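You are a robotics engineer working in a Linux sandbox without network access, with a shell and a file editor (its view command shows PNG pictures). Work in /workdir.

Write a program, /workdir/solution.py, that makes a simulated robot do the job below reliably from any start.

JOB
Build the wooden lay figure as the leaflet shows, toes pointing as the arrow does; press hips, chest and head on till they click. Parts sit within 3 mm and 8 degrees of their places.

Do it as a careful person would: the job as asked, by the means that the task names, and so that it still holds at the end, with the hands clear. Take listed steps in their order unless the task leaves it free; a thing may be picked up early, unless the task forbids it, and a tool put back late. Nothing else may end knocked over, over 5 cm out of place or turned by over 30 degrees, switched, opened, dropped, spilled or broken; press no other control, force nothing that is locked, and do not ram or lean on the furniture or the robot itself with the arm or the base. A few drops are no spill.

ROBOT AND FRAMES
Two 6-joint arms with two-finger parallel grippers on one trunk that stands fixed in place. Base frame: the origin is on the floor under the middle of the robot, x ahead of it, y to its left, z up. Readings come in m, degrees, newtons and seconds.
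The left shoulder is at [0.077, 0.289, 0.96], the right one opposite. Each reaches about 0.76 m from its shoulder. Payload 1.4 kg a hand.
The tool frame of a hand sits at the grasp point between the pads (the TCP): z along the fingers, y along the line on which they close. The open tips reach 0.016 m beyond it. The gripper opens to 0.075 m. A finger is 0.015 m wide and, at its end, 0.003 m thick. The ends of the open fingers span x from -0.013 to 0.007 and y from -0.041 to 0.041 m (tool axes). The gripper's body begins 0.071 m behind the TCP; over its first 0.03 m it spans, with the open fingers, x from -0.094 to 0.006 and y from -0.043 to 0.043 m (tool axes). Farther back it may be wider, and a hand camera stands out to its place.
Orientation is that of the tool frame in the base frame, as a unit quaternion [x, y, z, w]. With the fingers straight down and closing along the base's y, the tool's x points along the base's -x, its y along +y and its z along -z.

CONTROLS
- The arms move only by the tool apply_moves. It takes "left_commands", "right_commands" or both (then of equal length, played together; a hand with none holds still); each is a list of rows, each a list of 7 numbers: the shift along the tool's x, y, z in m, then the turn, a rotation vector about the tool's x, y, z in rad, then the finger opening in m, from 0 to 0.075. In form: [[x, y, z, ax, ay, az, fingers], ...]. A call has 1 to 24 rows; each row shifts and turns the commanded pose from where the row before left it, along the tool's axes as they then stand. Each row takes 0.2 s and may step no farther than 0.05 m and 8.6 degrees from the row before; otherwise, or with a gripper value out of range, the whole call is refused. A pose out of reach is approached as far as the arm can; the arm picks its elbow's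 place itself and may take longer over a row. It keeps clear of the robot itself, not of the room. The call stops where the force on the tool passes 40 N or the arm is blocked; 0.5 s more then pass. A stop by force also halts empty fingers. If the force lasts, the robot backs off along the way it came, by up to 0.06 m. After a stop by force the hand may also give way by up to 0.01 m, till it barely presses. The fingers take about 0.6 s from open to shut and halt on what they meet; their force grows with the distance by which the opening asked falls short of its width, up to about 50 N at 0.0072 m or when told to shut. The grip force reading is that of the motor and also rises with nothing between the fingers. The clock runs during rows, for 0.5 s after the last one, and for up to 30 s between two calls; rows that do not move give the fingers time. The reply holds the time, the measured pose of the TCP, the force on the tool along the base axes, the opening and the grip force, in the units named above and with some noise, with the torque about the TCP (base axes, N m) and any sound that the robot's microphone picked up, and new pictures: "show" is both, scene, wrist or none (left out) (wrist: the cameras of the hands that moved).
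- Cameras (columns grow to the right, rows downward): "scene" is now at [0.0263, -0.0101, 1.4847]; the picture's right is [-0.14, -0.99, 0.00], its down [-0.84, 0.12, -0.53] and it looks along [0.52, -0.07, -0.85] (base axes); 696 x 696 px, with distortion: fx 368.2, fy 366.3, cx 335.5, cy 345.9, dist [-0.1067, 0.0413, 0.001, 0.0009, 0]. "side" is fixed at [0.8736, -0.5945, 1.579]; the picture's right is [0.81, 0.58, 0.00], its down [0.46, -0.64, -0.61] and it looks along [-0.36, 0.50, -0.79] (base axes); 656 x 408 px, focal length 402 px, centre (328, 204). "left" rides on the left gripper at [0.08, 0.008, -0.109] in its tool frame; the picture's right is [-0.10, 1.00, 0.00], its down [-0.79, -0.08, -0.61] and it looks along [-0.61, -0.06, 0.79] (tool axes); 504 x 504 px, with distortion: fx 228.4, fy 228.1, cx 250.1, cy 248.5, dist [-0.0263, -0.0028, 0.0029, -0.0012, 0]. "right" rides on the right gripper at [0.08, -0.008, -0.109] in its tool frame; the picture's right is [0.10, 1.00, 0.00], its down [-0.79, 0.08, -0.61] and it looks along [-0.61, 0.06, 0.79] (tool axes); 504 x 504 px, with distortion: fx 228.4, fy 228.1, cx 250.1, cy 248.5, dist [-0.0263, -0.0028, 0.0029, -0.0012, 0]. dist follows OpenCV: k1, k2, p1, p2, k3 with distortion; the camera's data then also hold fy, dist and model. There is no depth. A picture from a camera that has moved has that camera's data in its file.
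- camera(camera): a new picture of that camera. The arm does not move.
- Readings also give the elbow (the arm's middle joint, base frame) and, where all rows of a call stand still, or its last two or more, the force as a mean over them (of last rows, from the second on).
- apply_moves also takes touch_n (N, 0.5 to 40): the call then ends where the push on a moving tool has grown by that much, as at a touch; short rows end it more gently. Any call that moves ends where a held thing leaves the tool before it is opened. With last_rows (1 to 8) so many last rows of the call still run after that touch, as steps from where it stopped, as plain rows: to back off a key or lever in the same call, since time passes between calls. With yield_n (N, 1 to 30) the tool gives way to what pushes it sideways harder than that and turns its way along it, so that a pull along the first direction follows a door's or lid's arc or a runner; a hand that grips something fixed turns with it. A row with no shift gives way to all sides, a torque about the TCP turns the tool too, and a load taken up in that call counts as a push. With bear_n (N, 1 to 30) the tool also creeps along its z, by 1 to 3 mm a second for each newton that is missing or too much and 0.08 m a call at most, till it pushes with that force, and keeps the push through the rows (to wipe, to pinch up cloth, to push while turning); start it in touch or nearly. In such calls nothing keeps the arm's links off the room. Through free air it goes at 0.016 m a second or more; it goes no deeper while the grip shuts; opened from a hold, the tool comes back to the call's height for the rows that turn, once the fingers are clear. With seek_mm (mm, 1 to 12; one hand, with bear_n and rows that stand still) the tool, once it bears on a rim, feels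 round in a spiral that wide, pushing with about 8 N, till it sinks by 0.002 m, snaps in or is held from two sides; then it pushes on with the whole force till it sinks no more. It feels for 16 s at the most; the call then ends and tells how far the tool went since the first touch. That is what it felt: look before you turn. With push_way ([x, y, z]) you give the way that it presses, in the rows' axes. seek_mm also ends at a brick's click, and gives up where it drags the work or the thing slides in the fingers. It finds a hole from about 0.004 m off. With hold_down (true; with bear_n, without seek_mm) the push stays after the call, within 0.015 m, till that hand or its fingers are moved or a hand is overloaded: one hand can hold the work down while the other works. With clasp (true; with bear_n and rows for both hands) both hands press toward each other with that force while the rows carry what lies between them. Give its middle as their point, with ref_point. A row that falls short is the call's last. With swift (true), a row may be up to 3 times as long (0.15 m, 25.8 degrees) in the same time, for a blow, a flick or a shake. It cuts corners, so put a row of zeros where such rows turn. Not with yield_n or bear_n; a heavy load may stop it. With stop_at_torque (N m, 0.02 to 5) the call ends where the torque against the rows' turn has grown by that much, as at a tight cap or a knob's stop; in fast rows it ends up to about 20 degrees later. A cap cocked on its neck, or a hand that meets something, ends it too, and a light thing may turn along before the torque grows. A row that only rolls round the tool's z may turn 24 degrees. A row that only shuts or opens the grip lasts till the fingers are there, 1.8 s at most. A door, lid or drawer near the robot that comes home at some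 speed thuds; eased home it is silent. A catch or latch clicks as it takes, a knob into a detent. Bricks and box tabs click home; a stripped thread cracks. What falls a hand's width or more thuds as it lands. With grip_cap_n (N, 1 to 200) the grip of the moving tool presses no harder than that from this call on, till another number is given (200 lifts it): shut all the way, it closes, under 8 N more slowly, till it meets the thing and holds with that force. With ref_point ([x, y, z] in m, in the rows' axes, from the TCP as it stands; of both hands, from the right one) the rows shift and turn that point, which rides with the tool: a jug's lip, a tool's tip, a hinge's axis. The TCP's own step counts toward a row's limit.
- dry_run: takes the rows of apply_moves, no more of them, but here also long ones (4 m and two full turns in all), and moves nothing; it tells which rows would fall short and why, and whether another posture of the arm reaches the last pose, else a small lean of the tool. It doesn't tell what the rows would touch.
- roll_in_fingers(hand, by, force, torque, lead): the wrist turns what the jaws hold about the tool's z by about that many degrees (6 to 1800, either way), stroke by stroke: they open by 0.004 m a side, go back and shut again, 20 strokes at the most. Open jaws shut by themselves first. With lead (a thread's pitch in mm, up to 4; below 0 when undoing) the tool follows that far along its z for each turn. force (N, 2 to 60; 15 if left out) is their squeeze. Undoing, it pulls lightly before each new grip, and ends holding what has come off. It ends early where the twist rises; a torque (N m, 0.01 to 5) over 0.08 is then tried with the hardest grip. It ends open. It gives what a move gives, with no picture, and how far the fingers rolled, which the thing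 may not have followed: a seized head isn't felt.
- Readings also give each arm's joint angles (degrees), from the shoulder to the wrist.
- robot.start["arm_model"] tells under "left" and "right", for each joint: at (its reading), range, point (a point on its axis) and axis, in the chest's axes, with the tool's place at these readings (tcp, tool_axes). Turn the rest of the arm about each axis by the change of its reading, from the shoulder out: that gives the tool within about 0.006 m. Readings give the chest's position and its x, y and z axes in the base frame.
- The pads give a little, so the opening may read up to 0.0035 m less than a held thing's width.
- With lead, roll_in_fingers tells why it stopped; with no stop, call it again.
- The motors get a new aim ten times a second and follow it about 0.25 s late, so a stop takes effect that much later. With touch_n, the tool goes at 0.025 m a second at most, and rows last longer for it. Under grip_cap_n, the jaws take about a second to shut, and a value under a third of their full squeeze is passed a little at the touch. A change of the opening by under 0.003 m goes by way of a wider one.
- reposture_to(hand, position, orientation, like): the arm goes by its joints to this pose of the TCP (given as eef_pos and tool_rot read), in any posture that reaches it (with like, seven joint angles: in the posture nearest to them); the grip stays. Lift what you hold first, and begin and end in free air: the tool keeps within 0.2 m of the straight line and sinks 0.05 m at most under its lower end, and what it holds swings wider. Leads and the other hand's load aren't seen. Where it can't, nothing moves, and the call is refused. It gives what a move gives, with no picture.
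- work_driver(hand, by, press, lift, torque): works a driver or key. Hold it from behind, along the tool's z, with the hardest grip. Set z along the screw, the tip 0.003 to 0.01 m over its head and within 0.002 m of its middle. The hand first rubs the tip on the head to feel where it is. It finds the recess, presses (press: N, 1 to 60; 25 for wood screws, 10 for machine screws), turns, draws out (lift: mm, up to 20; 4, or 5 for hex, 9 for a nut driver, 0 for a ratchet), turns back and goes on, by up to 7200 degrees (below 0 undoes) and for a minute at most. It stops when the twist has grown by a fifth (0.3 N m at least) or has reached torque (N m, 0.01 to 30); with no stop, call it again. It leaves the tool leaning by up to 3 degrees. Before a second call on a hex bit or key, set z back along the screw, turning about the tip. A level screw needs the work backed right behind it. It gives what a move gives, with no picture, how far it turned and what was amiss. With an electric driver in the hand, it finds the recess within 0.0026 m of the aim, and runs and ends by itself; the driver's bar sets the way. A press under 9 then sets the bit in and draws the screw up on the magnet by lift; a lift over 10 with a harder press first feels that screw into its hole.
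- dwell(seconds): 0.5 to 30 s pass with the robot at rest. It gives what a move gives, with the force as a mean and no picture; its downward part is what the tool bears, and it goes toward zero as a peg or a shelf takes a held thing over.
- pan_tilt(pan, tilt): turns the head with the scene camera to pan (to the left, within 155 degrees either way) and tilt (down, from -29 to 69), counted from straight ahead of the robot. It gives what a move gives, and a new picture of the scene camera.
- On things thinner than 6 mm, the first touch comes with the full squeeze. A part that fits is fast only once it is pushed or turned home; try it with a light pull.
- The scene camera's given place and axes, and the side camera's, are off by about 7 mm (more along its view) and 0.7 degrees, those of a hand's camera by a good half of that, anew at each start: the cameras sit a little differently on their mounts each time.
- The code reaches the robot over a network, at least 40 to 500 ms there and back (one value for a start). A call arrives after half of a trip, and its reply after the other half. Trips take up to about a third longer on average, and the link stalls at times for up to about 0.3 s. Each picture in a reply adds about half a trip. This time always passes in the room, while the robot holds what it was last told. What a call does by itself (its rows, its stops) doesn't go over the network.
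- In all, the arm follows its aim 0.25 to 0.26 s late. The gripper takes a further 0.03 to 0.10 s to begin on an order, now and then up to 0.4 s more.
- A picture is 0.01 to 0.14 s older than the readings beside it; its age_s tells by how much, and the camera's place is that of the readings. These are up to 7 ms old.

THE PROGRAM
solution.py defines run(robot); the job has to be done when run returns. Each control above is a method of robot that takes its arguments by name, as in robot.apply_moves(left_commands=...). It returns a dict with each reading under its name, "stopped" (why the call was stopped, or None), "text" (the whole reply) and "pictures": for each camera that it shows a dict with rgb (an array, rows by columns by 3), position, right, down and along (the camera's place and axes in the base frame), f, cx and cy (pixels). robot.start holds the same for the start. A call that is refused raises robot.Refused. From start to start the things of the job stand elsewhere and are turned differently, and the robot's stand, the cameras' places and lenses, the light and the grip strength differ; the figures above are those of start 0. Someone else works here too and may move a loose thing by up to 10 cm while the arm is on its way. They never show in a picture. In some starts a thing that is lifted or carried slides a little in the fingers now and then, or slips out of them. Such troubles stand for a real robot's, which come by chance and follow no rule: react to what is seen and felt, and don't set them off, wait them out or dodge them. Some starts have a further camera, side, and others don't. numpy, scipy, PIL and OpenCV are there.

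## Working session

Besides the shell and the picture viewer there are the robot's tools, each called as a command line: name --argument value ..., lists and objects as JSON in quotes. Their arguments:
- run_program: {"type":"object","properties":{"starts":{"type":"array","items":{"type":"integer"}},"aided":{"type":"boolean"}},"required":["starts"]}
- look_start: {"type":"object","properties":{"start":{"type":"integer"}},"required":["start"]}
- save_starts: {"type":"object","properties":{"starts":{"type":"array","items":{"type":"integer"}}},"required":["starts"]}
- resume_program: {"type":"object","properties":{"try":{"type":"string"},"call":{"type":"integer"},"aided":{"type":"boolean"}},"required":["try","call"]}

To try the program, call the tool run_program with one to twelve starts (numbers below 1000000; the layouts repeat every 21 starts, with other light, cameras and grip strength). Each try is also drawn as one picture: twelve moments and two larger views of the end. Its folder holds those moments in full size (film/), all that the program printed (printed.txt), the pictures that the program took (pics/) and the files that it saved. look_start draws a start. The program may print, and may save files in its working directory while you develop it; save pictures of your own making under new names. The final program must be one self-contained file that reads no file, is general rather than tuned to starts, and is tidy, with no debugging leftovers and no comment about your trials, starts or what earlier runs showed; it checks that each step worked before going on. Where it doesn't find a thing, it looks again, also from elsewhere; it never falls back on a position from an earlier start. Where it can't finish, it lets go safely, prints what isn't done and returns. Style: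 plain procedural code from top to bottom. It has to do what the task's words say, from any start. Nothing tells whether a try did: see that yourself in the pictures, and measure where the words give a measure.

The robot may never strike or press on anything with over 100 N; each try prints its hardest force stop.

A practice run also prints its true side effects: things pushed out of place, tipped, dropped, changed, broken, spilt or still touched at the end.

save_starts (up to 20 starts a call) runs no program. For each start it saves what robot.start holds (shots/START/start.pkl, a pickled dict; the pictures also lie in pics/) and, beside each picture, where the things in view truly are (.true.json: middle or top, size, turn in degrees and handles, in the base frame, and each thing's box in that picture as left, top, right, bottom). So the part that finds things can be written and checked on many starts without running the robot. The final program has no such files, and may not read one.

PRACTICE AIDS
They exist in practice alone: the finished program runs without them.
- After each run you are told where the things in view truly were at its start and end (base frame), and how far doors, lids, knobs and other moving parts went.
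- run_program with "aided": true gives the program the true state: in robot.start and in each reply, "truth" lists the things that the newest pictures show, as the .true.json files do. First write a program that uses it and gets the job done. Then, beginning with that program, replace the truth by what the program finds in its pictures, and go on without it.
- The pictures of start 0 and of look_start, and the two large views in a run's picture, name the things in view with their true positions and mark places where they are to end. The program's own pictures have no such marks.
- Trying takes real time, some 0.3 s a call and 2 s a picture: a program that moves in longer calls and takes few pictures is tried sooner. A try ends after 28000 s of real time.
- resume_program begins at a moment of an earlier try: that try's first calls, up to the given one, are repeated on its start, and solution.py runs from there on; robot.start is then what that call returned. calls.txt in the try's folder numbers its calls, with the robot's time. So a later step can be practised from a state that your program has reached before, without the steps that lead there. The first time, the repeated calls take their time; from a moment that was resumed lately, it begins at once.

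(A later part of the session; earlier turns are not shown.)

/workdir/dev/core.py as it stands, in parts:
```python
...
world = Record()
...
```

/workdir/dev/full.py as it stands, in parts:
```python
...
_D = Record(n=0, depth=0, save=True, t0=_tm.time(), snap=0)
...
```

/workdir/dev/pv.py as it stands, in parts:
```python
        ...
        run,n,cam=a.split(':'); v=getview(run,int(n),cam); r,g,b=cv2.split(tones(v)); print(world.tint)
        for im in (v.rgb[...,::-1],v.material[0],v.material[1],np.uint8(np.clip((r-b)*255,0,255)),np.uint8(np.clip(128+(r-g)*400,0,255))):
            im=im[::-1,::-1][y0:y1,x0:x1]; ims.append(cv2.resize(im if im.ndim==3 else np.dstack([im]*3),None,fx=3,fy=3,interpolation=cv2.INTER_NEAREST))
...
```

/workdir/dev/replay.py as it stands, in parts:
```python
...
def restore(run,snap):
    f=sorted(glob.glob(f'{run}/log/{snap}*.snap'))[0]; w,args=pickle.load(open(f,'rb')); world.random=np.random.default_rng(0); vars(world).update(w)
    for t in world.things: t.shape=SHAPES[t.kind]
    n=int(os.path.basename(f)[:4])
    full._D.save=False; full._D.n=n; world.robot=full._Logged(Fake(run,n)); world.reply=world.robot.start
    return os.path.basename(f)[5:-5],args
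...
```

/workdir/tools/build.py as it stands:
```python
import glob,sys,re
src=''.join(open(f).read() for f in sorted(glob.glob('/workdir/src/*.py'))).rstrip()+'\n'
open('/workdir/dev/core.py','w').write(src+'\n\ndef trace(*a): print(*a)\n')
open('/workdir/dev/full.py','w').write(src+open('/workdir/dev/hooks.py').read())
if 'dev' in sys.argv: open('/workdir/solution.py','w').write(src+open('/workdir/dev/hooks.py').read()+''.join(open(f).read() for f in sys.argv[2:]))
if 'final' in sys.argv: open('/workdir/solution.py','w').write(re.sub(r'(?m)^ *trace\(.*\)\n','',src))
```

```bash
cd /workdir && cut -c1-260 runs/010_start4/printed.txt | head -330
```

```text
[   0      0s cpu   1] survey
[  26     43s cpu  15] stand@[0.453, 0.079, 0.739] lean0 hips@[0.472, -0.379, 0.739] lean0 waist@[0.409, -0.094, 0.741] lean23 chest@[0.731, -0.208, 0.739] lean0 head@[0.417, -0.165, 0.739] lean0 foot@[0.531, 0.434, 0.739] lean0 shin@[0.553, 0.296, 0.739] lean
[  26     43s cpu  15] left [1.56 0.23 0.03 2.64 1.17 0.06] [ 1.45 -1.25 -0.23]
[  26     43s cpu  15] right [-0.73 -0.65  0.65 -0.02 -3.12  1.44] [0.19 1.78 1.2 ]
[  26     43s cpu  15] place_stand
[  26     43s cpu  16]   stand to [0.42 0.01 0.74] 0.03581519870939205 0.5859096745355115
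[  26     43s cpu  16]   pick stand@[0.453, 0.079, 0.739] lean0 left cost 0.6 tilt 30
[  28     61s cpu  16]       fit l stand 70/0.87
[  30     63s cpu  17]       fit l stand 70/0.94
[  34     70s cpu  17]       fit l stand 70/0.97 open 2.8
[  34     70s cpu  17]   put_down stand@[0.449, 0.082, 0.759] lean1  
[  36     72s cpu  17]       fit l stand 70/0.97 open 2.8
[  42     81s cpu  17]       fit l stand 70/0.86
[  42     81s cpu  19] pick foot@[0.347, 0.096, 0.739] lean0 right cost 5.8 tilt 55
[  45     92s cpu  20]     fit r foot 36/1.00
[  47     94s cpu  20]     fit r foot 42/0.93
[  51    101s cpu  20]     fit r foot 17/0.71 open 14.2
[  51    101s cpu  20] thread foot@[0.343, 0.095, 0.769] lean8  
[  54    111s cpu  21]     fit r+l foot 43/1.00 stand 91/0.97 open 14.2
[  54    111s cpu  21]   mouth [ 1.78  2.47 25.64]
[  56    116s cpu  21]     fit r+l foot 43/0.81 stand 87/0.95 open 14.2
[  56    116s cpu  21]   mouth [-2.13 -0.99  4.3 ]
[  58    120s cpu  21]     fit r+l foot 43/0.81 stand 89/0.97 open 14.2
[  58    120s cpu  21]   mouth [-0.34  1.69  2.99]
[  60    124s cpu  22]     fit r+l foot 43/0.77 stand 89/0.97 open 14.2
[  60    124s cpu  22]   mouth [-1.24  1.47  1.43]
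[  62    129s cpu  23]     fit r+l foot 43/0.84 stand 87/0.95 open 14.2
[  62    129s cpu  23]   mouth [-2.28  0.31  3.63]
[  64    134s cpu  23]     fit r+l foot 46/0.80 stand 89/0.96 open 14.2
[  64    134s cpu  23]   mouth [-0.72  1.56  3.21]
[  66    138s cpu  23]     fit r+l foot 46/0.80 stand 88/0.94 open 14.2
[  66    138s cpu  23]   mouth [-1.29  0.75  3.2 ]
[  68    143s cpu  24]     fit r+l foot 43/0.56 stand 92/0.96 open 14.2
[  68    143s cpu  24]   mouth [ 0.15 -0.05 -7.53]
[  69    145s cpu  24]   down [  0.33   0.05 134.19] 0.13099999999999998 [-2.1, -4.4, 0.1]
[  73    149s cpu  24]     fit r+l foot 78/0.81 stand 95/0.98
[  73    149s cpu  24]   seated [-0.02  0.08 -0.11  0.36 -0.14  2.53]
[  73    149s cpu  25] pick foot@[0.531, 0.434, 0.739] lean0 left cost 8.7 tilt 15
[  77    161s cpu  26]     fit l foot 44/1.00
[  79    164s cpu  26]     fit l foot 52/0.92
[  83    170s cpu  26]     fit l foot 32/0.91 open 15.2
[  83    170s cpu  26] thread foot@[0.527, 0.432, 0.763] lean1  
[  86    180s cpu  26]     fit l+r foot 59/0.95 stand 140/0.98 open 15.2
[  86    180s cpu  26]   mouth [-0.93  0.5  18.29]
[  88    184s cpu  27]     fit l+r foot 58/0.95 stand 140/0.96 open 15.2
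[  88    184s cpu  27]   mouth [ 0.15 -0.12  3.32]
[  90    189s cpu  27]     fit l+r foot 58/0.84 stand 140/0.98 open 15.2
[  90    189s cpu  27]   mouth [-0.27 -0.55 -8.93]
[  91    190s cpu  27]   down [-1.31 -0.09 98.54] 0.1 [3.6, -1.7, 0.7]
[  93    192s cpu  27]       ['heard: thud'] None
[  95    194s cpu  28]     fit l+r foot 78/0.58 stand 131/0.97
[  95    194s cpu  28]   seated [ 0.09 -0.32  0.37  0.27 -0.21 -1.41]
[  95    194s cpu  29] pick shin@[0.552, 0.296, 0.739] lean0 left cost 0.9 tilt 45
[  98    206s cpu  29]     fit l shin 54/1.00
[ 100    208s cpu  29]     fit l shin 62/0.94
[ 104    215s cpu  29]     fit l shin 25/1.00 open 14.8
[ 104    215s cpu  29] thread shin@[0.551, 0.296, 0.762] lean2  
[ 107    222s cpu  30]     fit l+r shin 54/0.89 stand 76/0.99 open 14.7
[ 107    222s cpu  30]   mouth [ 3.7   2.31 20.38]
[ 109    226s cpu  30]     fit l+r shin 59/0.88 stand 73/1.00 open 14.7
[ 109    226s cpu  30]   mouth [0.03 0.69 3.81]
[ 111    231s cpu  31]     fit l+r shin 56/0.89 stand 75/0.99 open 14.7
[ 111    231s cpu  31]   mouth [-0.17 -0.51 -7.4 ]
[ 112    234s cpu  31]   down [-2.68  0.38  8.54] 0.008 [-0.2, 0.4, 2.1]
[ 116    239s cpu  31]     fit l+r shin 80/1.00 stand 102/0.96
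[ 116    239s cpu  31]   seated [-0.27  0.05 -0.53 -0.15 -0.06 -0.  ]
[ 116    239s cpu  31] pick shin@[0.414, 0.436, 0.739] lean0 left cost 1.3 tilt 45
[ 119    247s cpu  32]     fit l shin 62/1.00
[ 121    249s cpu  32]     fit l shin 65/0.95
[ 125    256s cpu  32]     fit l shin 36/1.00 open 14.6
[ 125    256s cpu  32] thread shin@[0.409, 0.432, 0.766] lean0  
[ 128    266s cpu  33]     fit l+r shin 57/0.98 stand 86/0.91 open 14.6
[ 128    266s cpu  33]   mouth [-1.26  1.36 20.13]
[ 130    270s cpu  33]     fit l+r shin 56/0.86 stand 92/0.90 open 14.6
[ 130    270s cpu  33]   mouth [ 0.85  0.27 -1.26]
[ 133    275s cpu  34]     fit l+r shin 57/0.89 stand 91/0.95 open 14.6
[ 133    275s cpu  34]   mouth [-0.46  0.79  1.14]
[ 135    280s cpu  34]     fit l+r shin 56/0.88 stand 93/0.92 open 14.6
[ 135    280s cpu  34]   mouth [ 0.2  -0.51 -9.77]
[ 136    283s cpu  34]   down [-0.64 -0.75 10.96] 0.008 [-0.7, 0.0, 0.7]
[ 140    288s cpu  34]     fit l+r shin 63/0.98 stand 129/0.95
[ 140    288s cpu  34]   seated [-0.52  0.07 -0.36  0.26  0.21 -0.01]
[ 140    288s cpu  36] pick knee@[0.617, 0.298, 0.739] lean0 left cost 2.8 tilt 30
[ 143    300s cpu  36]     fit l knee 26/1.00
[ 145    302s cpu  36]     fit l knee 33/0.79
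[ 149    309s cpu  37]     fit l knee 18/0.83 open 15.0
[ 149    309s cpu  37] thread knee@[0.616, 0.296, 0.761] lean1  
[ 152    316s cpu  38]     fit l+r knee 21/0.86 stand 90/0.94 open 14.9
[ 152    316s cpu  38]   mouth [ 1.97  1.83 22.51]
[ 154    321s cpu  38]     fit l+r knee 23/0.65 stand 68/0.99 open 14.9
[ 154    321s cpu  38]   mouth [-0.82  0.7   3.16]
[ 156    326s cpu  39]     fit l+r knee 28/0.43 stand 71/0.99 open 15.0
[ 156    326s cpu  39]   mouth [-1.08 -2.53 -0.43]
[ 159    332s cpu  40]     fit l+r knee 35/0.29 stand 76/0.99 open 15.0
[ 159    332s cpu  40]   mouth [0.74 0.23 1.46]
[ 161    337s cpu  41]     fit l+r knee 34/0.32 stand 80/0.95 open 15.0
[ 161    337s cpu  41]   mouth [-0.09 -0.72 -9.02]
[ 162    340s cpu  41]   down [-13.61 -16.77  61.6 ] 0.002 [-6.8, 6.0, 19.4]
[ 166    344s cpu  41]     fit l+r knee 29/0.93 stand 77/0.97
[ 166    344s cpu  41]   seated [ 0.25 -0.41 -0.92  0.22  0.08  0.  ]
[ 166    344s cpu  42] pick knee@[0.581, 0.121, 0.739] lean0 left cost 3.0 tilt 49
[ 169    352s cpu  42]     fit l knee 27/1.00
[ 171    355s cpu  43]     fit l knee 32/0.84
[ 175    362s cpu  43]     fit l knee 16/0.81 open 15.1
[ 175    362s cpu  43] thread knee@[0.594, 0.121, 0.76] lean5  
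[ 178    370s cpu  44]     fit l+r knee 31/0.48 stand 91/0.92 open 15.1
[ 178    370s cpu  44]   mouth [-2.31  2.17 19.38]
[ 180    374s cpu  44]     fit l+r knee 30/0.57 stand 95/0.93 open 15.1
[ 180    374s cpu  44]   mouth [-0.48  3.34  0.36]
[ 183    380s cpu  45]     fit l+r knee 30/0.43 stand 91/0.92 open 15.1
[ 183    380s cpu  45]   mouth [2.32 1.13 2.63]
[ 185    385s cpu  46]     fit l+r knee 31/0.39 stand 92/0.92 open 15.1
[ 185    385s cpu  46]   mouth [0.17 2.39 1.84]
[ 187    390s cpu  46]     fit l+r knee 29/0.59 stand 90/0.94 open 15.1
[ 187    390s cpu  46]   mouth [-0.05  0.36  2.83]
[ 189    394s cpu  47]     fit l+r knee 29/0.31 stand 92/0.92 open 15.1
[ 189    394s cpu  47]   mouth [-1.03  0.69 -5.38]
[ 190    397s cpu  47]   down [-8.9  -3.19  6.83] 0.002 [-2.0, -1.2, 1.7]
[ 194    401s cpu  48]     fit l+r knee 25/0.00 stand 110/0.93
[ 194    401s cpu  48]   seated [-0. -0.  0. -0.  0.  0.]
[ 194    401s cpu  49] pick thigh@[0.441, 0.253, 0.739] lean0 left cost 0.7 tilt 22
[ 197    411s cpu  49]     fit l thigh 60/1.00
[ 199    413s cpu  49]     fit l thigh 70/0.91
[ 203    420s cpu  49]     fit l thigh 45/0.71 open 20.5
[ 203    420s cpu  49] thread thigh@[0.444, 0.254, 0.759] lean10  
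[ 206    427s cpu  50]     fit l+r thigh 69/0.99 stand 92/1.00 open 20.5
[ 206    427s cpu  50]   mouth [ 9.09  3.54 30.36]
[ 208    432s cpu  50]     fit l+r thigh 70/0.97 stand 93/0.91 open 20.5
[ 208    432s cpu  50]   mouth [ 1.87 -0.81  2.19]
[ 210    436s cpu  51]     fit l+r thigh 70/0.99 stand 94/0.89 open 20.5
[ 210    436s cpu  51]   mouth [-0.26 -0.62  3.15]
[ 212    441s cpu  51]     fit l+r thigh 70/0.97 stand 94/0.90 open 20.5
[ 212    441s cpu  51]   mouth [ 0.35 -0.71 -8.1 ]
[ 213    444s cpu  51]   down [ 0.22 -0.47  5.19] 0.002 [-1.1, 0.1, 0.7]
[ 217    447s cpu  52]     fit l+r thigh 79/0.96 stand 90/0.84
[ 217    447s cpu  52]   seated [ 0.02 -0.26 -0.93  0.31 -0.01 -0.01]
[ 217    447s cpu  52] pick thigh@[0.587, 0.165, 0.739] lean0 left cost 0.8 tilt 30
[ 220    454s cpu  52]     fit l thigh 64/0.97
[ 222    457s cpu  52]     fit l thigh 70/0.81
[ 226    463s cpu  52]     fit l thigh 36/0.92 open 19.9
[ 226    463s cpu  52] thread thigh@[0.581, 0.168, 0.763] lean5  
[ 229    470s cpu  54]     fit l+r thigh 53/0.87 stand 88/0.76 open 19.8
[ 229    470s cpu  54]   mouth [ 1.05 -2.95 18.98]
[ 231    475s cpu  55]     fit l+r thigh 57/0.86 stand 93/0.75 open 19.8
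[ 231    475s cpu  55]   mouth [ 0.25 -0.24  3.1 ]
[ 233    480s cpu  55]     fit l+r thigh 51/0.88 stand 93/0.80 open 19.8
[ 233    480s cpu  55]   mouth [-0.74 -3.62 -0.98]
[ 236    486s cpu  56]     fit l+r thigh 57/0.86 stand 93/0.74 open 19.8
[ 236    486s cpu  56]   mouth [ 1.11 -1.67  2.28]
[ 238    491s cpu  57]     fit l+r thigh 59/0.83 stand 95/0.78 open 19.8
[ 238    491s cpu  57]   mouth [ 0.38 -3.02  3.12]
[ 240    496s cpu  58]     fit l+r thigh 57/0.79 stand 94/0.77 open 19.9
[ 240    496s cpu  58]   mouth [ 0.89 -1.29  2.7 ]
[ 242    501s cpu  59]     fit l+r thigh 58/0.76 stand 94/0.73 open 19.9
[ 242    501s cpu  59]   mouth [ 1.79 -2.77  2.36]
[ 244    506s cpu  60]     fit l+r thigh 58/0.81 stand 93/0.77 open 19.9
[ 244    506s cpu  60]   mouth [ 2.13 -1.23  1.05]
[ 246    511s cpu  61]     fit l+r thigh 57/0.79 stand 92/0.78 open 19.9
[ 246    511s cpu  61]   mouth [ 1.2  -0.9   1.28]
[ 248    516s cpu  62]     fit l+r thigh 54/0.80 stand 93/0.77 open 19.9
[ 248    516s cpu  62]   mouth [  0.49  -0.29 -11.87]
[ 249    519s cpu  62]   down [-1.02 -0.37 10.69] 0.002 [0.7, -0.9, 3.0]
[ 253    523s cpu  63]     fit l+r thigh 46/0.70 stand 107/0.75
[ 253    523s cpu  63]   seated [  0.59  -0.99 -14.52  -0.96  -0.76   7.47]
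[ 253    523s cpu  64] pick hips@[0.473, -0.378, 0.739] lean0 right cost 2.6 tilt 22
[ 256    533s cpu  64]     fit r hips 68/0.88
[ 258    535s cpu  64]     fit r hips 62/0.61
[ 262    542s cpu  64]     fit r hips 56/0.91 open 31.9
[ 262    542s cpu  64] thread hips@[0.467, -0.377, 0.766] lean4  
[ 265    550s cpu  65]     fit r+l hips 84/0.92 stand 104/0.92 open 31.9
[ 265    550s cpu  65]   mouth [-3.91  2.34 23.06]
[ 267    555s cpu  65]     fit r+l hips 83/0.93 stand 107/0.88 open 31.9
[ 267    555s cpu  65]   mouth [0.02 0.29 1.98]
[ 269    560s cpu  66]     fit r+l hips 72/0.93 stand 107/0.88 open 31.9
[ 269    560s cpu  66]   mouth [-0.85 -0.87 -9.85]
[ 270    560s cpu  66]       ['heard: snap'] None
[ 270    562s cpu  66]   press 5 [-0.72 -1.21  0.22] [-0.7, 0.7, 6.2] : [36.4, 47.9, 0.0, 50.6, 72.5, 71.6, -62.0]
right_elbow: [0.2317, -0.1715, 1.1405]
right joints allow a turn about the tool's z of: [180.0, -50.0]
chest position: [-0.0002, -0.0001, 0.96]
chest axes: [[1.0, 0.0, 0.0001], [0.0, 1.0, 0.0], [-0.0001, 0.0, 1.0]]
head pan, tilt: [-4.9, 55.1]
heard: snap
[ 271    563s cpu  66]   press 10 [-0.69 -1.05 -0.52] [-3.6, -1.6, 9.3] t_joint angles: [36.4, 47.7, 0.0, 51.3, 72.0, 71.7, -62.0]
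right_elbow: [0.2348, -0.17, 1.1384]
right joints allow a turn about the tool's z of: [180.0, -50.0]
chest position: [-0.0002, -0.0001, 0.96]
chest axes: [[1.0, 0.0, 0.0002], [0.0, 1.0, 0.0], [-0.0002, 0.0, 1.0]]
head pan, tilt: [-4.9, 55.1]
[ 272    564s cpu  66]   press 15 [-1.03 -1.08 -0.98] [-2.2, -0.8, 13.1] t_joint angles: [36.4, 47.6, 0.0, 51.6, 71.8, 71.8, -62.0]
right_elbow: [0.2348, -0.17, 1.1384]
right joints allow a turn about the tool's z of: [190.0, -50.0]
chest position: [-0.0003, -0.0001, 0.96]
chest axes: [[1.0, 0.0, 0.0003], [0.0, 1.0, 0.0], [-0.0003, 0.0, 1.0]]
head pan, tilt: [-4.9, 55.1]
[ 273    566s cpu  66]   press 20 [-1.28 -0.85 -1.98] [-3.1, -0.8, 18.9] joint angles: [36.4, 47.6, 0.0, 51.9, 71.7, 71.9, -62.0]
right_elbow: [0.2315, -0.1743, 1.1406]
right joints allow a turn about the tool's z of: [190.0, -50.0]
chest position: [-0.0004, -0.0001, 0.96]
chest axes: [[1.0, 0.0, 0.0003], [0.0, 1.0, 0.0], [-0.0003, 0.0, 1.0]]
head pan, tilt: [-4.9, 55.1]
[ 274    567s cpu  66]   press 25 [-2.45  0.81 -3.69] [-2.9, -1.0, 24.1] _joint angles: [36.4, 47.9, 0.0, 51.8, 72.1, 71.9, -62.0]
right_elbow: [0.2335, -0.1724, 1.135]
right joints allow a turn about the tool's z of: [190.0, -50.0]
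chest position: [-0.0005, -0.0001, 0.96]
chest axes: [[1.0, 0.0, 0.0004], [0.0, 1.0, 0.0], [-0.0004, 0.0, 1.0]]
head pan, tilt: [-4.9, 55.1]
[ 275    568s cpu  66]   press 30 [-1.3   2.31 -9.08] [2.5, 0.5, 29.6] _joint angles: [36.6, 47.8, 0.0, 53.2, 71.0, 71.9, -61.9]
right_elbow: [0.2345, -0.174, 1.1381]
right joints allow a turn about the tool's z of: [190.0, -50.0]
chest position: [-0.0005, -0.0001, 0.96]
chest axes: [[1.0, 0.0, 0.0004], [0.0, 1.0, 0.0], [-0.0004, 0.0, 1.0]]
head pan, tilt: [-4.9, 55.1]
[ 276    568s cpu  66]       [] stopped in row 4 (right hand): the arm was blocked; the commanded pose is now the measured one
[ 276    570s cpu  66]   SETBACK the right arm was stopped: stopped in row 4 (right hand): the arm was blocked; the commanded pose is now the measured one
Traceback (most recent call last):
  File "solution.py", line 1589, in run
    try: _run(_Logged(robot))
         ~~~~^^^^^^^^^^^^^^^^
  File "solution.py", line 1516, in run
    build()
    ~~~~~^^
  File "solution.py", line 1525, in build
    thread(thing, step, move.width)
    ~~~~~~^^^^^^^^^^^^^^^^^^^^^^^^^
  File "solution.py", line 1565, in g
    try: return f(*a, **k)
                ~^^^^^^^^^
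  File "solution.py", line 1476, in thread
    play(hand, [command(hand, solve(hand, tool_at(mouth()[Z] - .002)))] * 3, pace=.3)
    ~~~~^^^^^^^^^^^^^^^^^^^^^^^^^^^^^^^^^^^^^^^^^^^^^^^^^^^^^^^^^^^^^^^^^^^^^^^^^^^^^
  File "solution.py", line 1050, in play
    raise Setback(f'the {hand} arm was stopped: {reply["stopped"]}')
<run_path>.Setback: the right arm was stopped: stopped in row 4 (right hand): the arm was blocked; the commanded pose is now the measured one
[ 276    570s cpu  66] end; real 602 MB 203
```

```bash
cd /workdir && cut -c1-200 runs/010_start15/printed.txt | head -150; cat tools/show.py dev/replay.py; df -h /workdir | tail -1
```

```text
[   0      0s cpu   1] survey
[  26     49s cpu  16] stand@[0.603, -0.014, 0.739] lean0 hips@[0.452, -0.335, 0.752] lean87 waist@[0.575, -0.407, 0.742] lean38 chest@[0.761, -0.288, 0.739] lean0 head@[0.45, -0.113, 0.739] lean0 foo
[  26     49s cpu  16] left [ 0.68 -0.13 -0.2  -1.29  0.58 -0.07] [ 1.12 -0.87  1.49]
[  26     49s cpu  16] right [-0.06 -0.66  0.35 -2.54  0.04 -0.18] [1.62 1.98 1.43]
[  26     49s cpu  16] place_stand
[  26     49s cpu  17]   stand to [ 0.5  -0.04  0.74] 0.14852688533545505 0.6158503532188346
[  26     49s cpu  17]   pick stand@[0.603, -0.014, 0.739] lean0 left cost 0.6 tilt 55
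[  28     68s cpu  17]       fit l stand 43/0.93
[  30     71s cpu  17]       fit l stand 35/1.00
[  34     78s cpu  17]       fit l stand 32/0.97 open 2.8
[  34     78s cpu  17]   put_down stand@[0.596, -0.008, 0.755] lean2  
[  36     82s cpu  18]       fit l stand 28/0.96 open 2.8
[  42     92s cpu  18]       fit l stand 36/1.00
[  42     92s cpu  18] pick foot@[0.441, 0.396, 0.739] lean0 left cost 3.8 tilt 55
[  44     97s cpu  19]     fit l foot 32/1.00
[  46    100s cpu  19]     fit l foot 37/0.95
[  50    107s cpu  19]     fit l foot 30/0.97 open 14.7
[  50    107s cpu  19] thread foot@[0.444, 0.398, 0.767] lean1  
[  53    117s cpu  19]     fit l+r foot 53/0.87 stand 70/0.97 open 14.7
[  53    117s cpu  19]   mouth [-0.37 -1.27 23.94]
[  55    122s cpu  20]     fit l+r foot 52/0.96 stand 77/0.97 open 14.7
[  55    122s cpu  20]   mouth [-1.91  1.74  2.46]
[  57    127s cpu  20]     fit l+r foot 52/0.98 stand 78/0.97 open 14.7
[  57    127s cpu  20]   mouth [-0.22 -0.89  1.62]
[  59    132s cpu  21]     fit l+r foot 54/0.91 stand 81/0.96 open 14.7
[  59    132s cpu  21]   mouth [-0.05  0.22 -5.52]
[  60    136s cpu  21]   down [ 1.19  0.89 12.23] 0.008 [-1.1, 0.6, 1.7]
[  64    141s cpu  21]     fit l+r foot 71/0.99 stand 119/0.92
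[  64    141s cpu  21]   seated [ 0.02 -0.   -0.09  0.08  0.48  0.58]
[  64    141s cpu  21] pick foot@[0.598, 0.186, 0.739] lean0 left cost 6.6 tilt 49
[  68    154s cpu  21]     fit l foot 43/0.98
[  70    157s cpu  22]     fit l foot 50/0.96
[  74    164s cpu  22]     fit l foot 25/0.96 open 13.6
[  74    164s cpu  22] thread foot@[0.598, 0.186, 0.762] lean2  
[  77    175s cpu  22]     fit l+r foot 60/0.83 stand 83/0.98 open 13.6
[  77    175s cpu  22]   mouth [ 1.61 -4.86 28.41]
[  79    180s cpu  23]     fit l+r foot 60/0.87 stand 89/0.97 open 13.6
[  79    180s cpu  23]   mouth [-1.02 -2.18  1.96]
[  81    184s cpu  23]     fit l+r foot 60/0.88 stand 88/0.97 open 13.6
[  81    184s cpu  23]   mouth [ 0.12 -1.37  2.59]
[  83    189s cpu  23]     fit l+r foot 60/0.95 stand 85/0.96 open 13.6
[  83    189s cpu  23]   mouth [ 2.8   0.95 -0.84]
[  86    195s cpu  24]     fit l+r foot 60/0.88 stand 86/0.94 open 13.6
[  86    195s cpu  24]   mouth [-0.72 -0.03  2.5 ]
[  88    200s cpu  24]     fit l+r foot 60/0.90 stand 88/0.94 open 13.6
[  88    200s cpu  24]   mouth [ 0.4  -0.27 -6.09]
[  89    204s cpu  24]   down [ 0.46  0.18 28.07] 0.025 [0.6, -0.1, -0.1]
[  93    209s cpu  24]     fit l+r foot 67/0.85 stand 123/0.93
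[  93    209s cpu  25]   seated [-0.1   0.05  0.09  0.12  1.01  6.19]
[  93    209s cpu  26] pick shin@[0.415, 0.029, 0.739] lean0 right cost 0.9 tilt 45
[  96    220s cpu  26]     fit r shin 58/1.00
[  98    222s cpu  26]     fit r shin 70/0.99
[ 102    230s cpu  26]     fit r shin 34/1.00 open 15.4
[ 102    230s cpu  26] thread shin@[0.413, 0.028, 0.763] lean1  
[ 105    238s cpu  27]     fit r+l shin 53/0.91 stand 92/0.80 open 15.4
[ 105    238s cpu  27]   mouth [ 0.66 -5.23 24.07]
[ 107    243s cpu  28]     fit r+l shin 53/0.89 stand 94/0.83 open 15.4
[ 107    243s cpu  28]   mouth [ 1.65 -0.53  2.74]
[ 109    248s cpu  28]     fit r+l shin 49/1.00 stand 94/0.83 open 15.4
[ 109    248s cpu  28]   mouth [ 0.57 -1.02  2.11]
[ 111    253s cpu  29]     fit r+l shin 53/0.91 stand 95/0.78 open 15.4
[ 111    253s cpu  29]   mouth [ 0.12  0.43 -7.53]
[ 112    258s cpu  29]   down [-0.91  0.28 10.26] 0.008 [0.0, -0.9, 0.5]
[ 116    262s cpu  29]     fit r+l shin 75/0.99 stand 114/0.85
[ 116    262s cpu  29]   seated [-0.11 -0.15 -0.43 -0.16 -0.27  0.01]
[ 116    262s cpu  30] pick shin@[0.499, 0.406, 0.739] lean0 left cost 0.9 tilt 45
[ 119    271s cpu  30]     fit l shin 59/1.00
[ 121    274s cpu  30]     fit l shin 70/0.94
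[ 125    281s cpu  30]     fit l shin 33/1.00 open 14.5
[ 125    281s cpu  30] thread shin@[0.496, 0.406, 0.763] lean2  
[ 128    289s cpu  31]     fit l+r shin 54/1.00 stand 60/0.97 open 14.8
[ 128    289s cpu  31]   mouth [-0.96 -1.48 22.32]
[ 130    294s cpu  31]     fit l+r shin 55/0.96 stand 62/0.98 open 14.8
[ 130    294s cpu  31]   mouth [-1.09 -1.15  0.66]
[ 133    300s cpu  32]     fit l+r shin 54/0.98 stand 61/0.98 open 14.8
[ 133    300s cpu  32]   mouth [-0.15 -2.56  1.21]
[ 135    305s cpu  32]     fit l+r shin 54/0.98 stand 61/0.98 open 14.8
[ 135    305s cpu  32]   mouth [-0.21 -2.26  0.39]
[ 138    311s cpu  33]     fit l+r shin 53/1.00 stand 62/0.95 open 14.8
[ 138    311s cpu  33]   mouth [-0.8  -1.83  0.72]
[ 141    317s cpu  33]     fit l+r shin 53/0.98 stand 61/0.97 open 14.8
[ 141    317s cpu  33]   mouth [-0.33 -1.32  2.88]
[ 143    322s cpu  34]     fit l+r shin 54/0.98 stand 63/0.97 open 14.8
[ 143    322s cpu  34]   mouth [-0.54 -0.12 -7.73]
[ 144    326s cpu  34]   down [ 1.47  0.83 12.18] 0.008 [0.2, -0.8, 0.8]
[ 148    330s cpu  34]     fit l+r shin 83/1.00 stand 92/0.92
[ 148    330s cpu  34]   seated [ 0.24 -0.01 -0.11 -0.18 -0.07  0.01]
[ 148    330s cpu  35] pick knee@[0.481, 0.038, 0.739] lean0 left cost 3.0 tilt 30
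[ 151    340s cpu  36]     fit l knee 19/0.68
[ 153    342s cpu  36]     fit l knee 21/0.00
[ 157    350s cpu  36]     fit l knee 10/0.00 open 15.8
[ 157    350s cpu  36] thread knee@[0.476, 0.04, 0.761] lean0  
[ 160    358s cpu  38]     fit l+r knee 29/0.48 stand 108/0.94 open 15.8
[ 160    358s cpu  38]   mouth [ 1.15 -2.77 23.35]
[ 162    364s cpu  38]     fit l+r knee 25/0.48 stand 118/0.86 open 15.7
[ 162    364s cpu  38]   mouth [-2.29 -0.05  1.87]
[ 164    369s cpu  39]     fit l+r knee 24/0.71 stand 119/0.93 open 15.7
[ 164    369s cpu  39]   mouth [-1.82 -1.95  1.23]
[ 166    375s cpu  40]     fit l+r knee 24/0.54 stand 98/0.95 open 15.7
[ 166    375s cpu  40]   mouth [-0.86 -2.84 -0.32]
[ 169    381s cpu  41]     fit l+r knee 25/0.56 stand 98/0.96 open 15.7
[ 169    381s cpu  41]   mouth [-1.14 -1.49  2.75]
[ 171    386s cpu  42]     fit l+r knee 35/0.29 stand 99/0.95 open 15.7
[ 171    386s cpu  42]   mouth [-1.75 -0.5   1.54]
[ 173    392s cpu  42]     fit l+r knee 23/0.57 stand 101/0.90 open 15.7
[ 173    392s cpu  43]   mouth [-0.18 -2.05  0.38]
[ 176    398s cpu  43]     fit l+r knee 24/0.54 stand 101/0.94 open 15.7
[ 176    398s cpu  43]   mouth [ 0.04 -2.55  3.02]
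[ 178    403s cpu  44]     fit l+r knee 24/0.62 stand 106/0.94 open 15.7
[ 178    403s cpu  44]   mouth [-0.85 -1.78  2.77]
[ 180    409s cpu  45]     fit l+r knee 22/0.64 stand 107/0.92 open 15.7
[ 180    409s cpu  45]   mouth [-0.84 -0.24  2.1 ]
[ 182    414s cpu  45]     fit l+r knee 22/0.82 stand 109/0.94 open 15.7
[ 182    414s cpu  45]   mouth [ 2.55  0.42 -0.74]
[ 185    420s cpu  46]     fit l+r knee 23/0.70 stand 109/0.94 open 15.7
[ 185    420s cpu  46]   mouth [-0.49 -1.49  1.65]
[ 187    426s cpu  47]     fit l+r knee 24/0.67 stand 99/0.93 open 15.7
[ 187    426s cpu  47]   mouth [ 0.13 -1.95  1.7 ]
[ 189    431s cpu  48]     fit l+r knee 22/0.77 stand 91/0.96 open 15.7
[ 189    431s cpu  48]   mouth [-1.06 -0.95  0.89]
[ 191    437s cpu  48]   SETBACK the knee did not find its rod
Traceback (most recent call last):
  File "solution.py", line 1589, in run
    try: _run(_Logged(robot))
         ~~~~^^^^^^^^^^^^^^^^
  File "solution.py", line 1516, in run
    build()
    ~~~~~^^
  File "solution.py", line 1525, in build
    thread(thing, step, move.width)
    ~~~~~~^^^^^^^^^^^^^^^^^^^^^^^^^
  File "solution.py", line 1565, in g
    try: return f(*a, **k)
                ~^^^^^^^^^
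  File "solution.py", line 1472, in thread
    raise Setback(f'the {thing.kind} did not find its rod')
<run_path>.Setback: the knee did not find its rod
[ 191    437s cpu  48] end; real 437 MB 204
# python tools/show.py COLS SCALE crop(x0,y0,x1,y1|-) run:call[,call..] ...
import sys,glob,cv2; sys.path.insert(0,'/workdir/tools'); from mont import mont
cols,scale,box=int(sys.argv[1]),float(sys.argv[2]),sys.argv[3]; ims=[]
for a in sys.argv[4:]:
    run,calls=a.split(':')
    for c in calls.split(','):
        lo,hi=(map(int,c.split('-')) if '-' in c else (int(c),int(c)))
        for n in range(lo,hi+1):
            for f in sorted(glob.glob((f'/workdir/runs/{run}' if run!='rp' else '/tmp/rp')+f'/log/{n:04d}_*.jpg')):
                im=cv2.imread(f)
                if box!='-': x0,y0,x1,y1=map(int,box.split(',')); im=im[y0:y1,x0:x1].copy()
                cv2.putText(im,run[-7:]+' '+f.split('/')[-1][:-4],(3,14),0,.45,(0,255,255),1); ims.append(im)
mont(ims,cols,'/workdir/view/a.png',scale)
# python dev/replay.py RUN [snap]: replays logged replies through the present code
import sys,os,pickle,glob; sys.path.insert(0,'/workdir/dev')
import full; from full import *
class Fake:
    Refused=type('Refused',(Exception,),{})
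    def __init__(s,run,n=0): s.run=run; s.n=n; s.start=s.get()[2]
    def get(s):
        f=f'{s.run}/log/{s.n:04d}.pkl'
        if not os.path.exists(f): raise SystemExit('log ends')
        name,kw,e=pickle.load(open(f,'rb'))
        for p in e['pictures'].values(): p['rgb']=cv2.imdecode(p['rgb'],1)
        return name,kw,e
    def __getattr__(s,name):
        def call(**kw):
            s.n+=1; n,k,e=s.get()
            while kw.get('show') and not k.get('show'): s.n+=1; n,k,e=s.get()
            if k.get('show') and not kw.get('show'): s.n-=1; n,k,e=s.get()
            full._D.n=s.n-1
            return e
        return call
def restore(run,snap):
    f=sorted(glob.glob(f'{run}/log/{snap}*.snap'))[0]; w,args=pickle.load(open(f,'rb')); world.random=np.random.default_rng(0); vars(world).update(w)
    for t in world.things: t.shape=SHAPES[t.kind]
    n=int(os.path.basename(f)[:4])
    full._D.save=False; full._D.n=n; world.robot=full._Logged(Fake(run,n)); world.reply=world.robot.start
    return os.path.basename(f)[5:-5],args
os.makedirs('/tmp/rp/log',exist_ok=True)
if __name__=='__main__':
    run_dir=os.path.abspath(sys.argv[1]); os.chdir('/tmp/rp'); full._D.save=False
    if len(sys.argv)>2: name,args=restore(run_dir,sys.argv[2]); getattr(full,name)(*args)
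    else: full.run(Fake(run_dir))
/dev/vda        252G  2.1G   80G   3% /
```

```bash
cd /workdir && python tools/show.py 6 1.0 220,250,540,570 010_start4:143,145,149,152,154,156,159,161,166,178,180,189,194 && cp view/a.png view/b.png && python tools/show.py 6 1.0 220,250,540,570 010_start15:151,153,157,160,162,164,166,169,171,182
```

```text
(no output)
```

View /workdir/view/b.png

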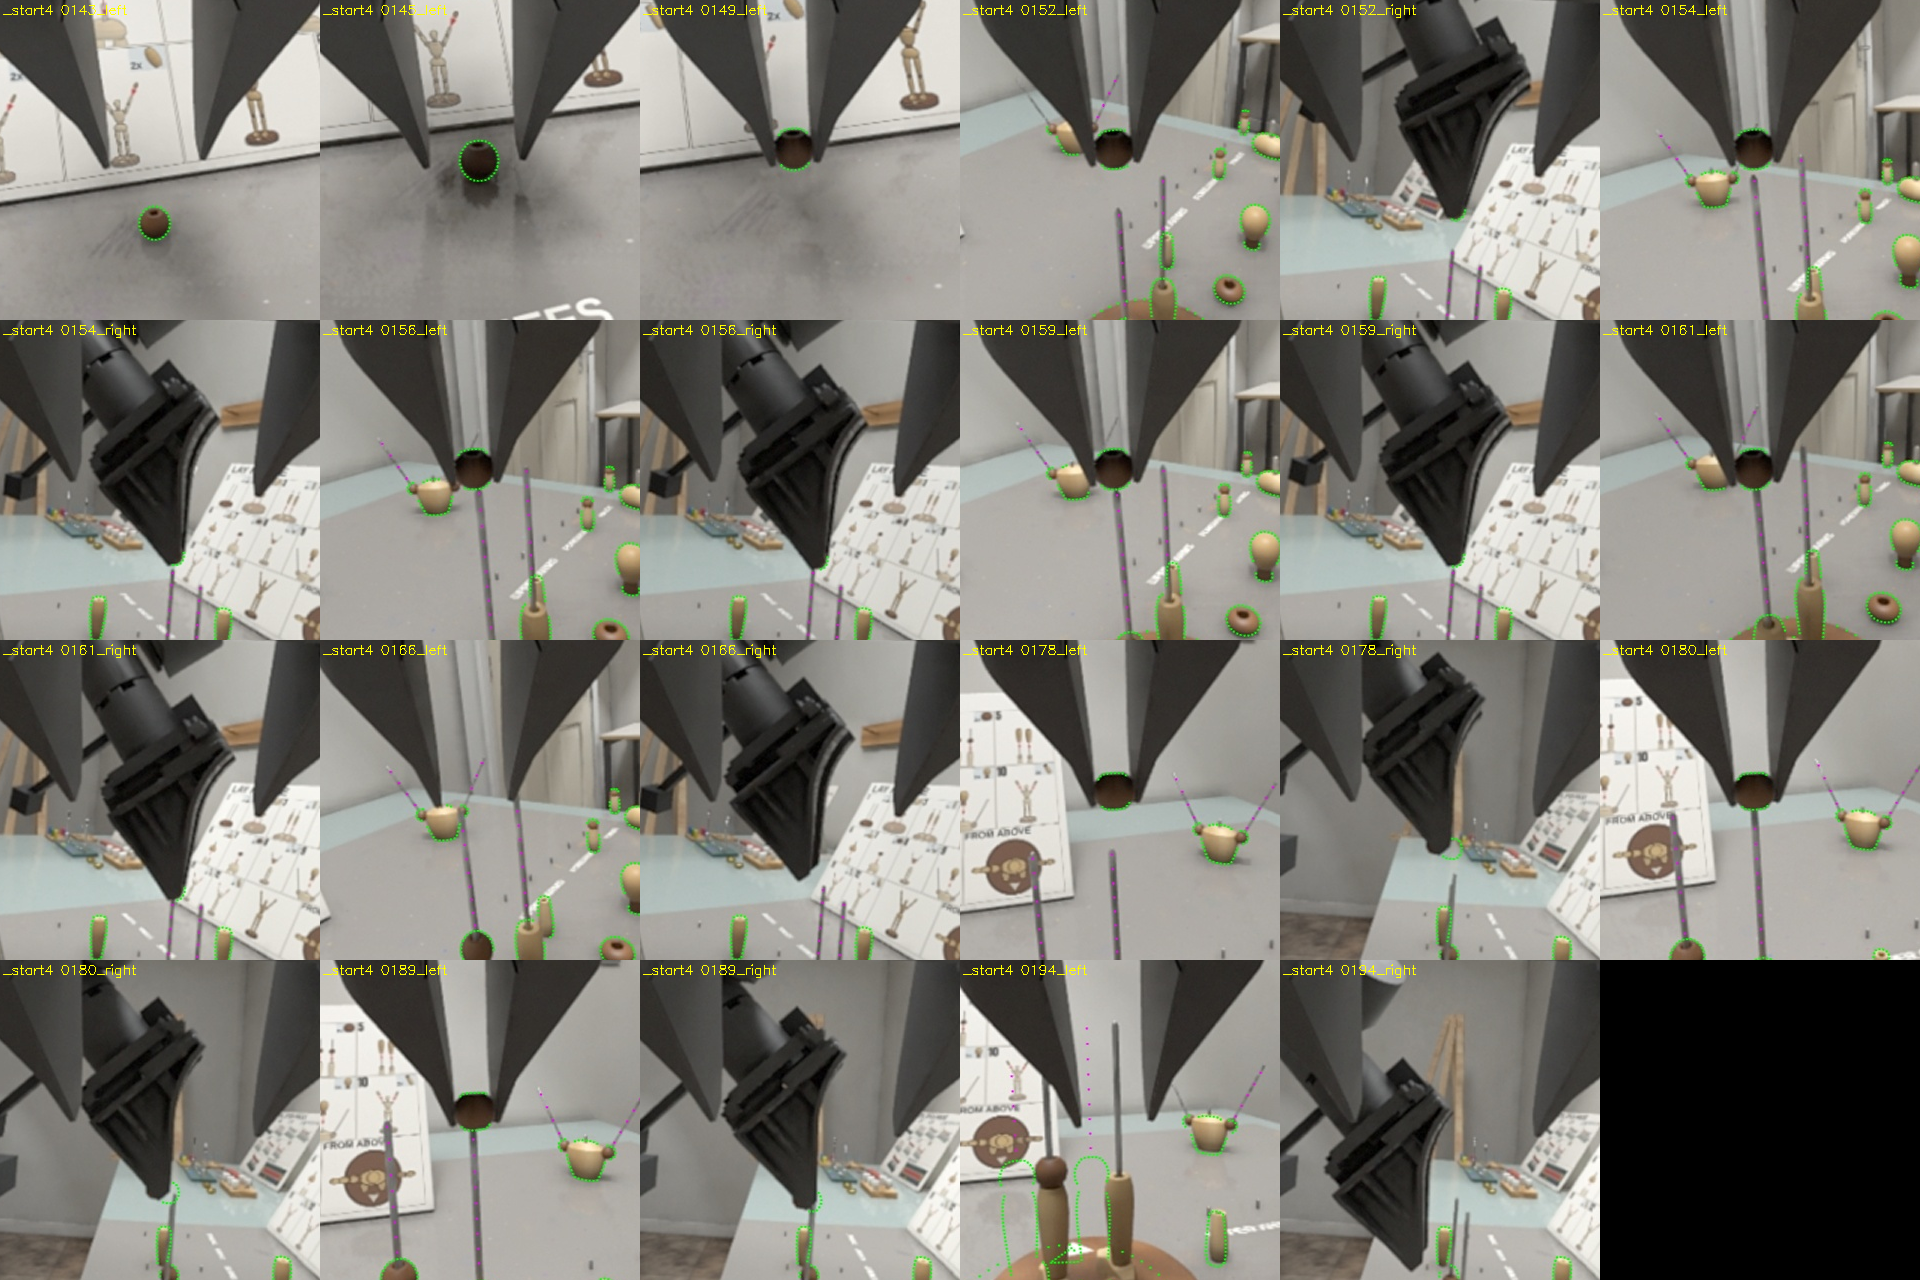

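View /workdir/view/a.png

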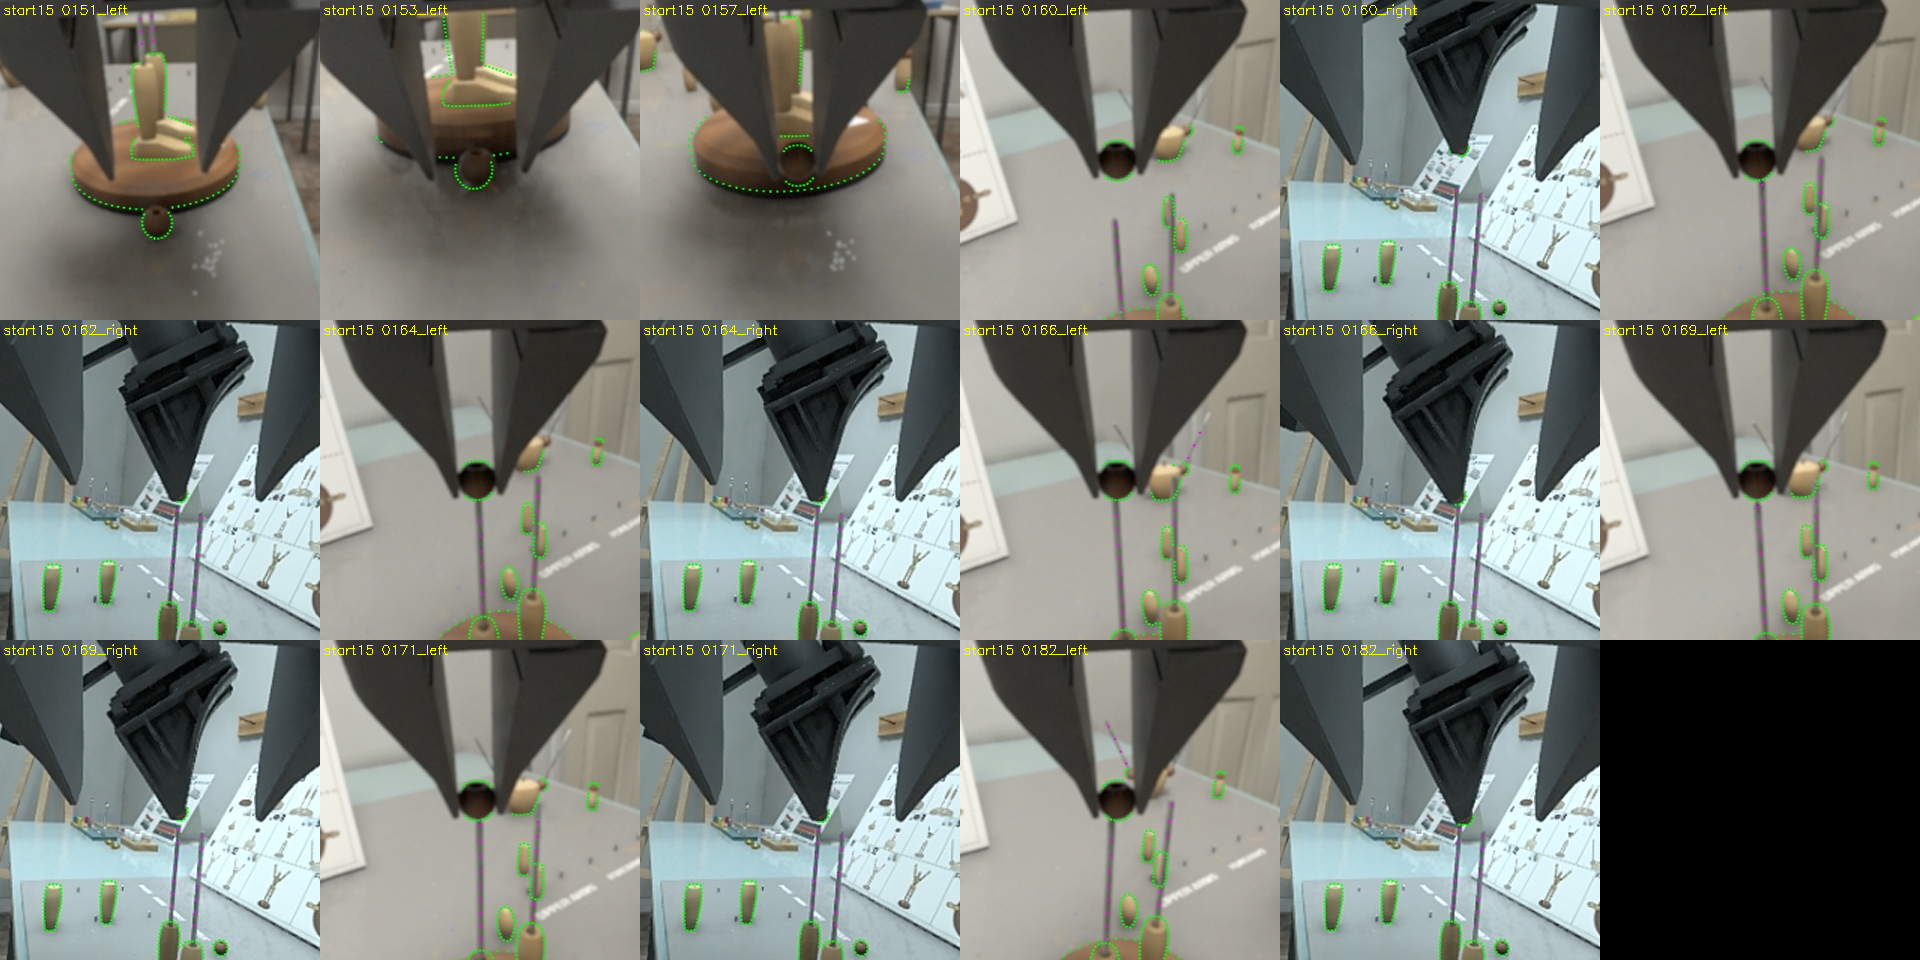

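```bash
cd /workdir && cat tools/mont.py dev/pv.py && cat > dev/t20.py <<'E'
# collect watcher/own views with the state at that time
import sys; sys.path.insert(0,'/workdir/dev')
from replay import *
import copy
os.chdir('/tmp/rp'); out=[]
r0=full.refit
def rf(views,*d,**k):
    r=r0(views,*d,**k)
    out.append((RUN,full._D.n,copy.deepcopy({k:v for k,v in vars(world).items() if k in('x','P','things','mat','joints','opening','tint','mount')} and dict(x=world.x,P=world.P,things=[Record(**{**vars(t),'shape':None,'parent':t.parent if not hasattr(t.parent,'kind') else [id(u) for u in world.things].index(id(t.parent))}) for t in world.things],mat=world.mat,joints=world.joints,opening=world.opening,tint=world.tint,mount=world.mount)),[Record(**{k:v for k,v in vars(v).items() if k not in('material','screens','J')}) for v in views],[[id(u) for u in world.things].index(id(t)) for t,_ in d]))
    return r
full.refit=rf; full.trace=lambda *a:None
for RUN in sys.argv[1:]:
    for f in sorted(glob.glob(f'/workdir/runs/{RUN}/log/*.snap')):
        s=os.path.basename(f)[:-5]
        if s[5:] in('pick','thread'):
            name,args=restore(f'/workdir/runs/{RUN}',s)
            try: getattr(full,name)(*args)
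            except (Setback,SystemExit) as e: print(s,e)
pickle.dump(out,open('/workdir/dev/looks.pkl','wb')); print(len(out))
E
python tools/build.py && time python dev/t20.py 010_start4 010_start15
```

```text
import sys, cv2, numpy as np
def mont(ims, cols, out, scale=1.0):
    h=max(i.shape[0] for i in ims); w=max(i.shape[1] for i in ims)
    rows=(len(ims)+cols-1)//cols
    M=np.zeros((rows*h,cols*w,3),np.uint8)
    for k,i in enumerate(ims):
        M[(k//cols)*h:(k//cols)*h+i.shape[0],(k%cols)*w:(k%cols)*w+i.shape[1]]=i
    if scale!=1: M=cv2.resize(M,None,fx=scale,fy=scale,interpolation=cv2.INTER_CUBIC if scale>1 else cv2.INTER_AREA)
    cv2.imwrite(out,M)
def crop(f, cx, cy, r, size=380, flip=True, gamma=1.0):
    im=cv2.imread(f) if isinstance(f,str) else f
    if flip: im=im[::-1,::-1]
    im=cv2.copyMakeBorder(im,r,r,r,r,0); cx=int(cx); cy=int(cy)
    c=im[cy:cy+2*r,cx:cx+2*r]
    if gamma!=1: c=(255*(c/255.)**gamma).astype(np.uint8)
    return cv2.resize(c,(size,size),interpolation=cv2.INTER_CUBIC)
# python dev/pv.py run:call:cam ... -> picture, light, dark maps
import sys; sys.path.insert(0,'/workdir/dev'); sys.path.insert(0,'/workdir/tools')
from replay import *; from mont import mont
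def getview(run,n,cam):
    run='/workdir/runs/'+run; snaps=[f for f in sorted(glob.glob(run+'/log/*.snap')) if int(os.path.basename(f)[:4])<n]
    restore(run,os.path.basename(snaps[-1])[:-5]); e=Fake(run,n).start; note(e); return classify(new_view(cam,e['pictures'][cam]))
if __name__=='__main__':
    ims=[]; x0,y0,x1,y1=map(int,sys.argv[1].split(','))
    for a in sys.argv[2:]:
        run,n,cam=a.split(':'); v=getview(run,int(n),cam); r,g,b=cv2.split(tones(v)); print(world.tint)
        for im in (v.rgb[...,::-1],v.material[0],v.material[1],np.uint8(np.clip((r-b)*255,0,255)),np.uint8(np.clip(128+(r-g)*400,0,255))):
            im=im[::-1,::-1][y0:y1,x0:x1]; ims.append(cv2.resize(im if im.ndim==3 else np.dstack([im]*3),None,fx=3,fy=3,interpolation=cv2.INTER_NEAREST))
    mont(ims,5,'/workdir/view/a.png')
0262_thread the right arm was stopped: stopped in row 4 (right hand): the arm was blocked; the commanded pose is now the measured one
0157_thread the knee did not find its rod
141
real	1m2.021s
user	1m53.589s
sys	0m1.161s
```

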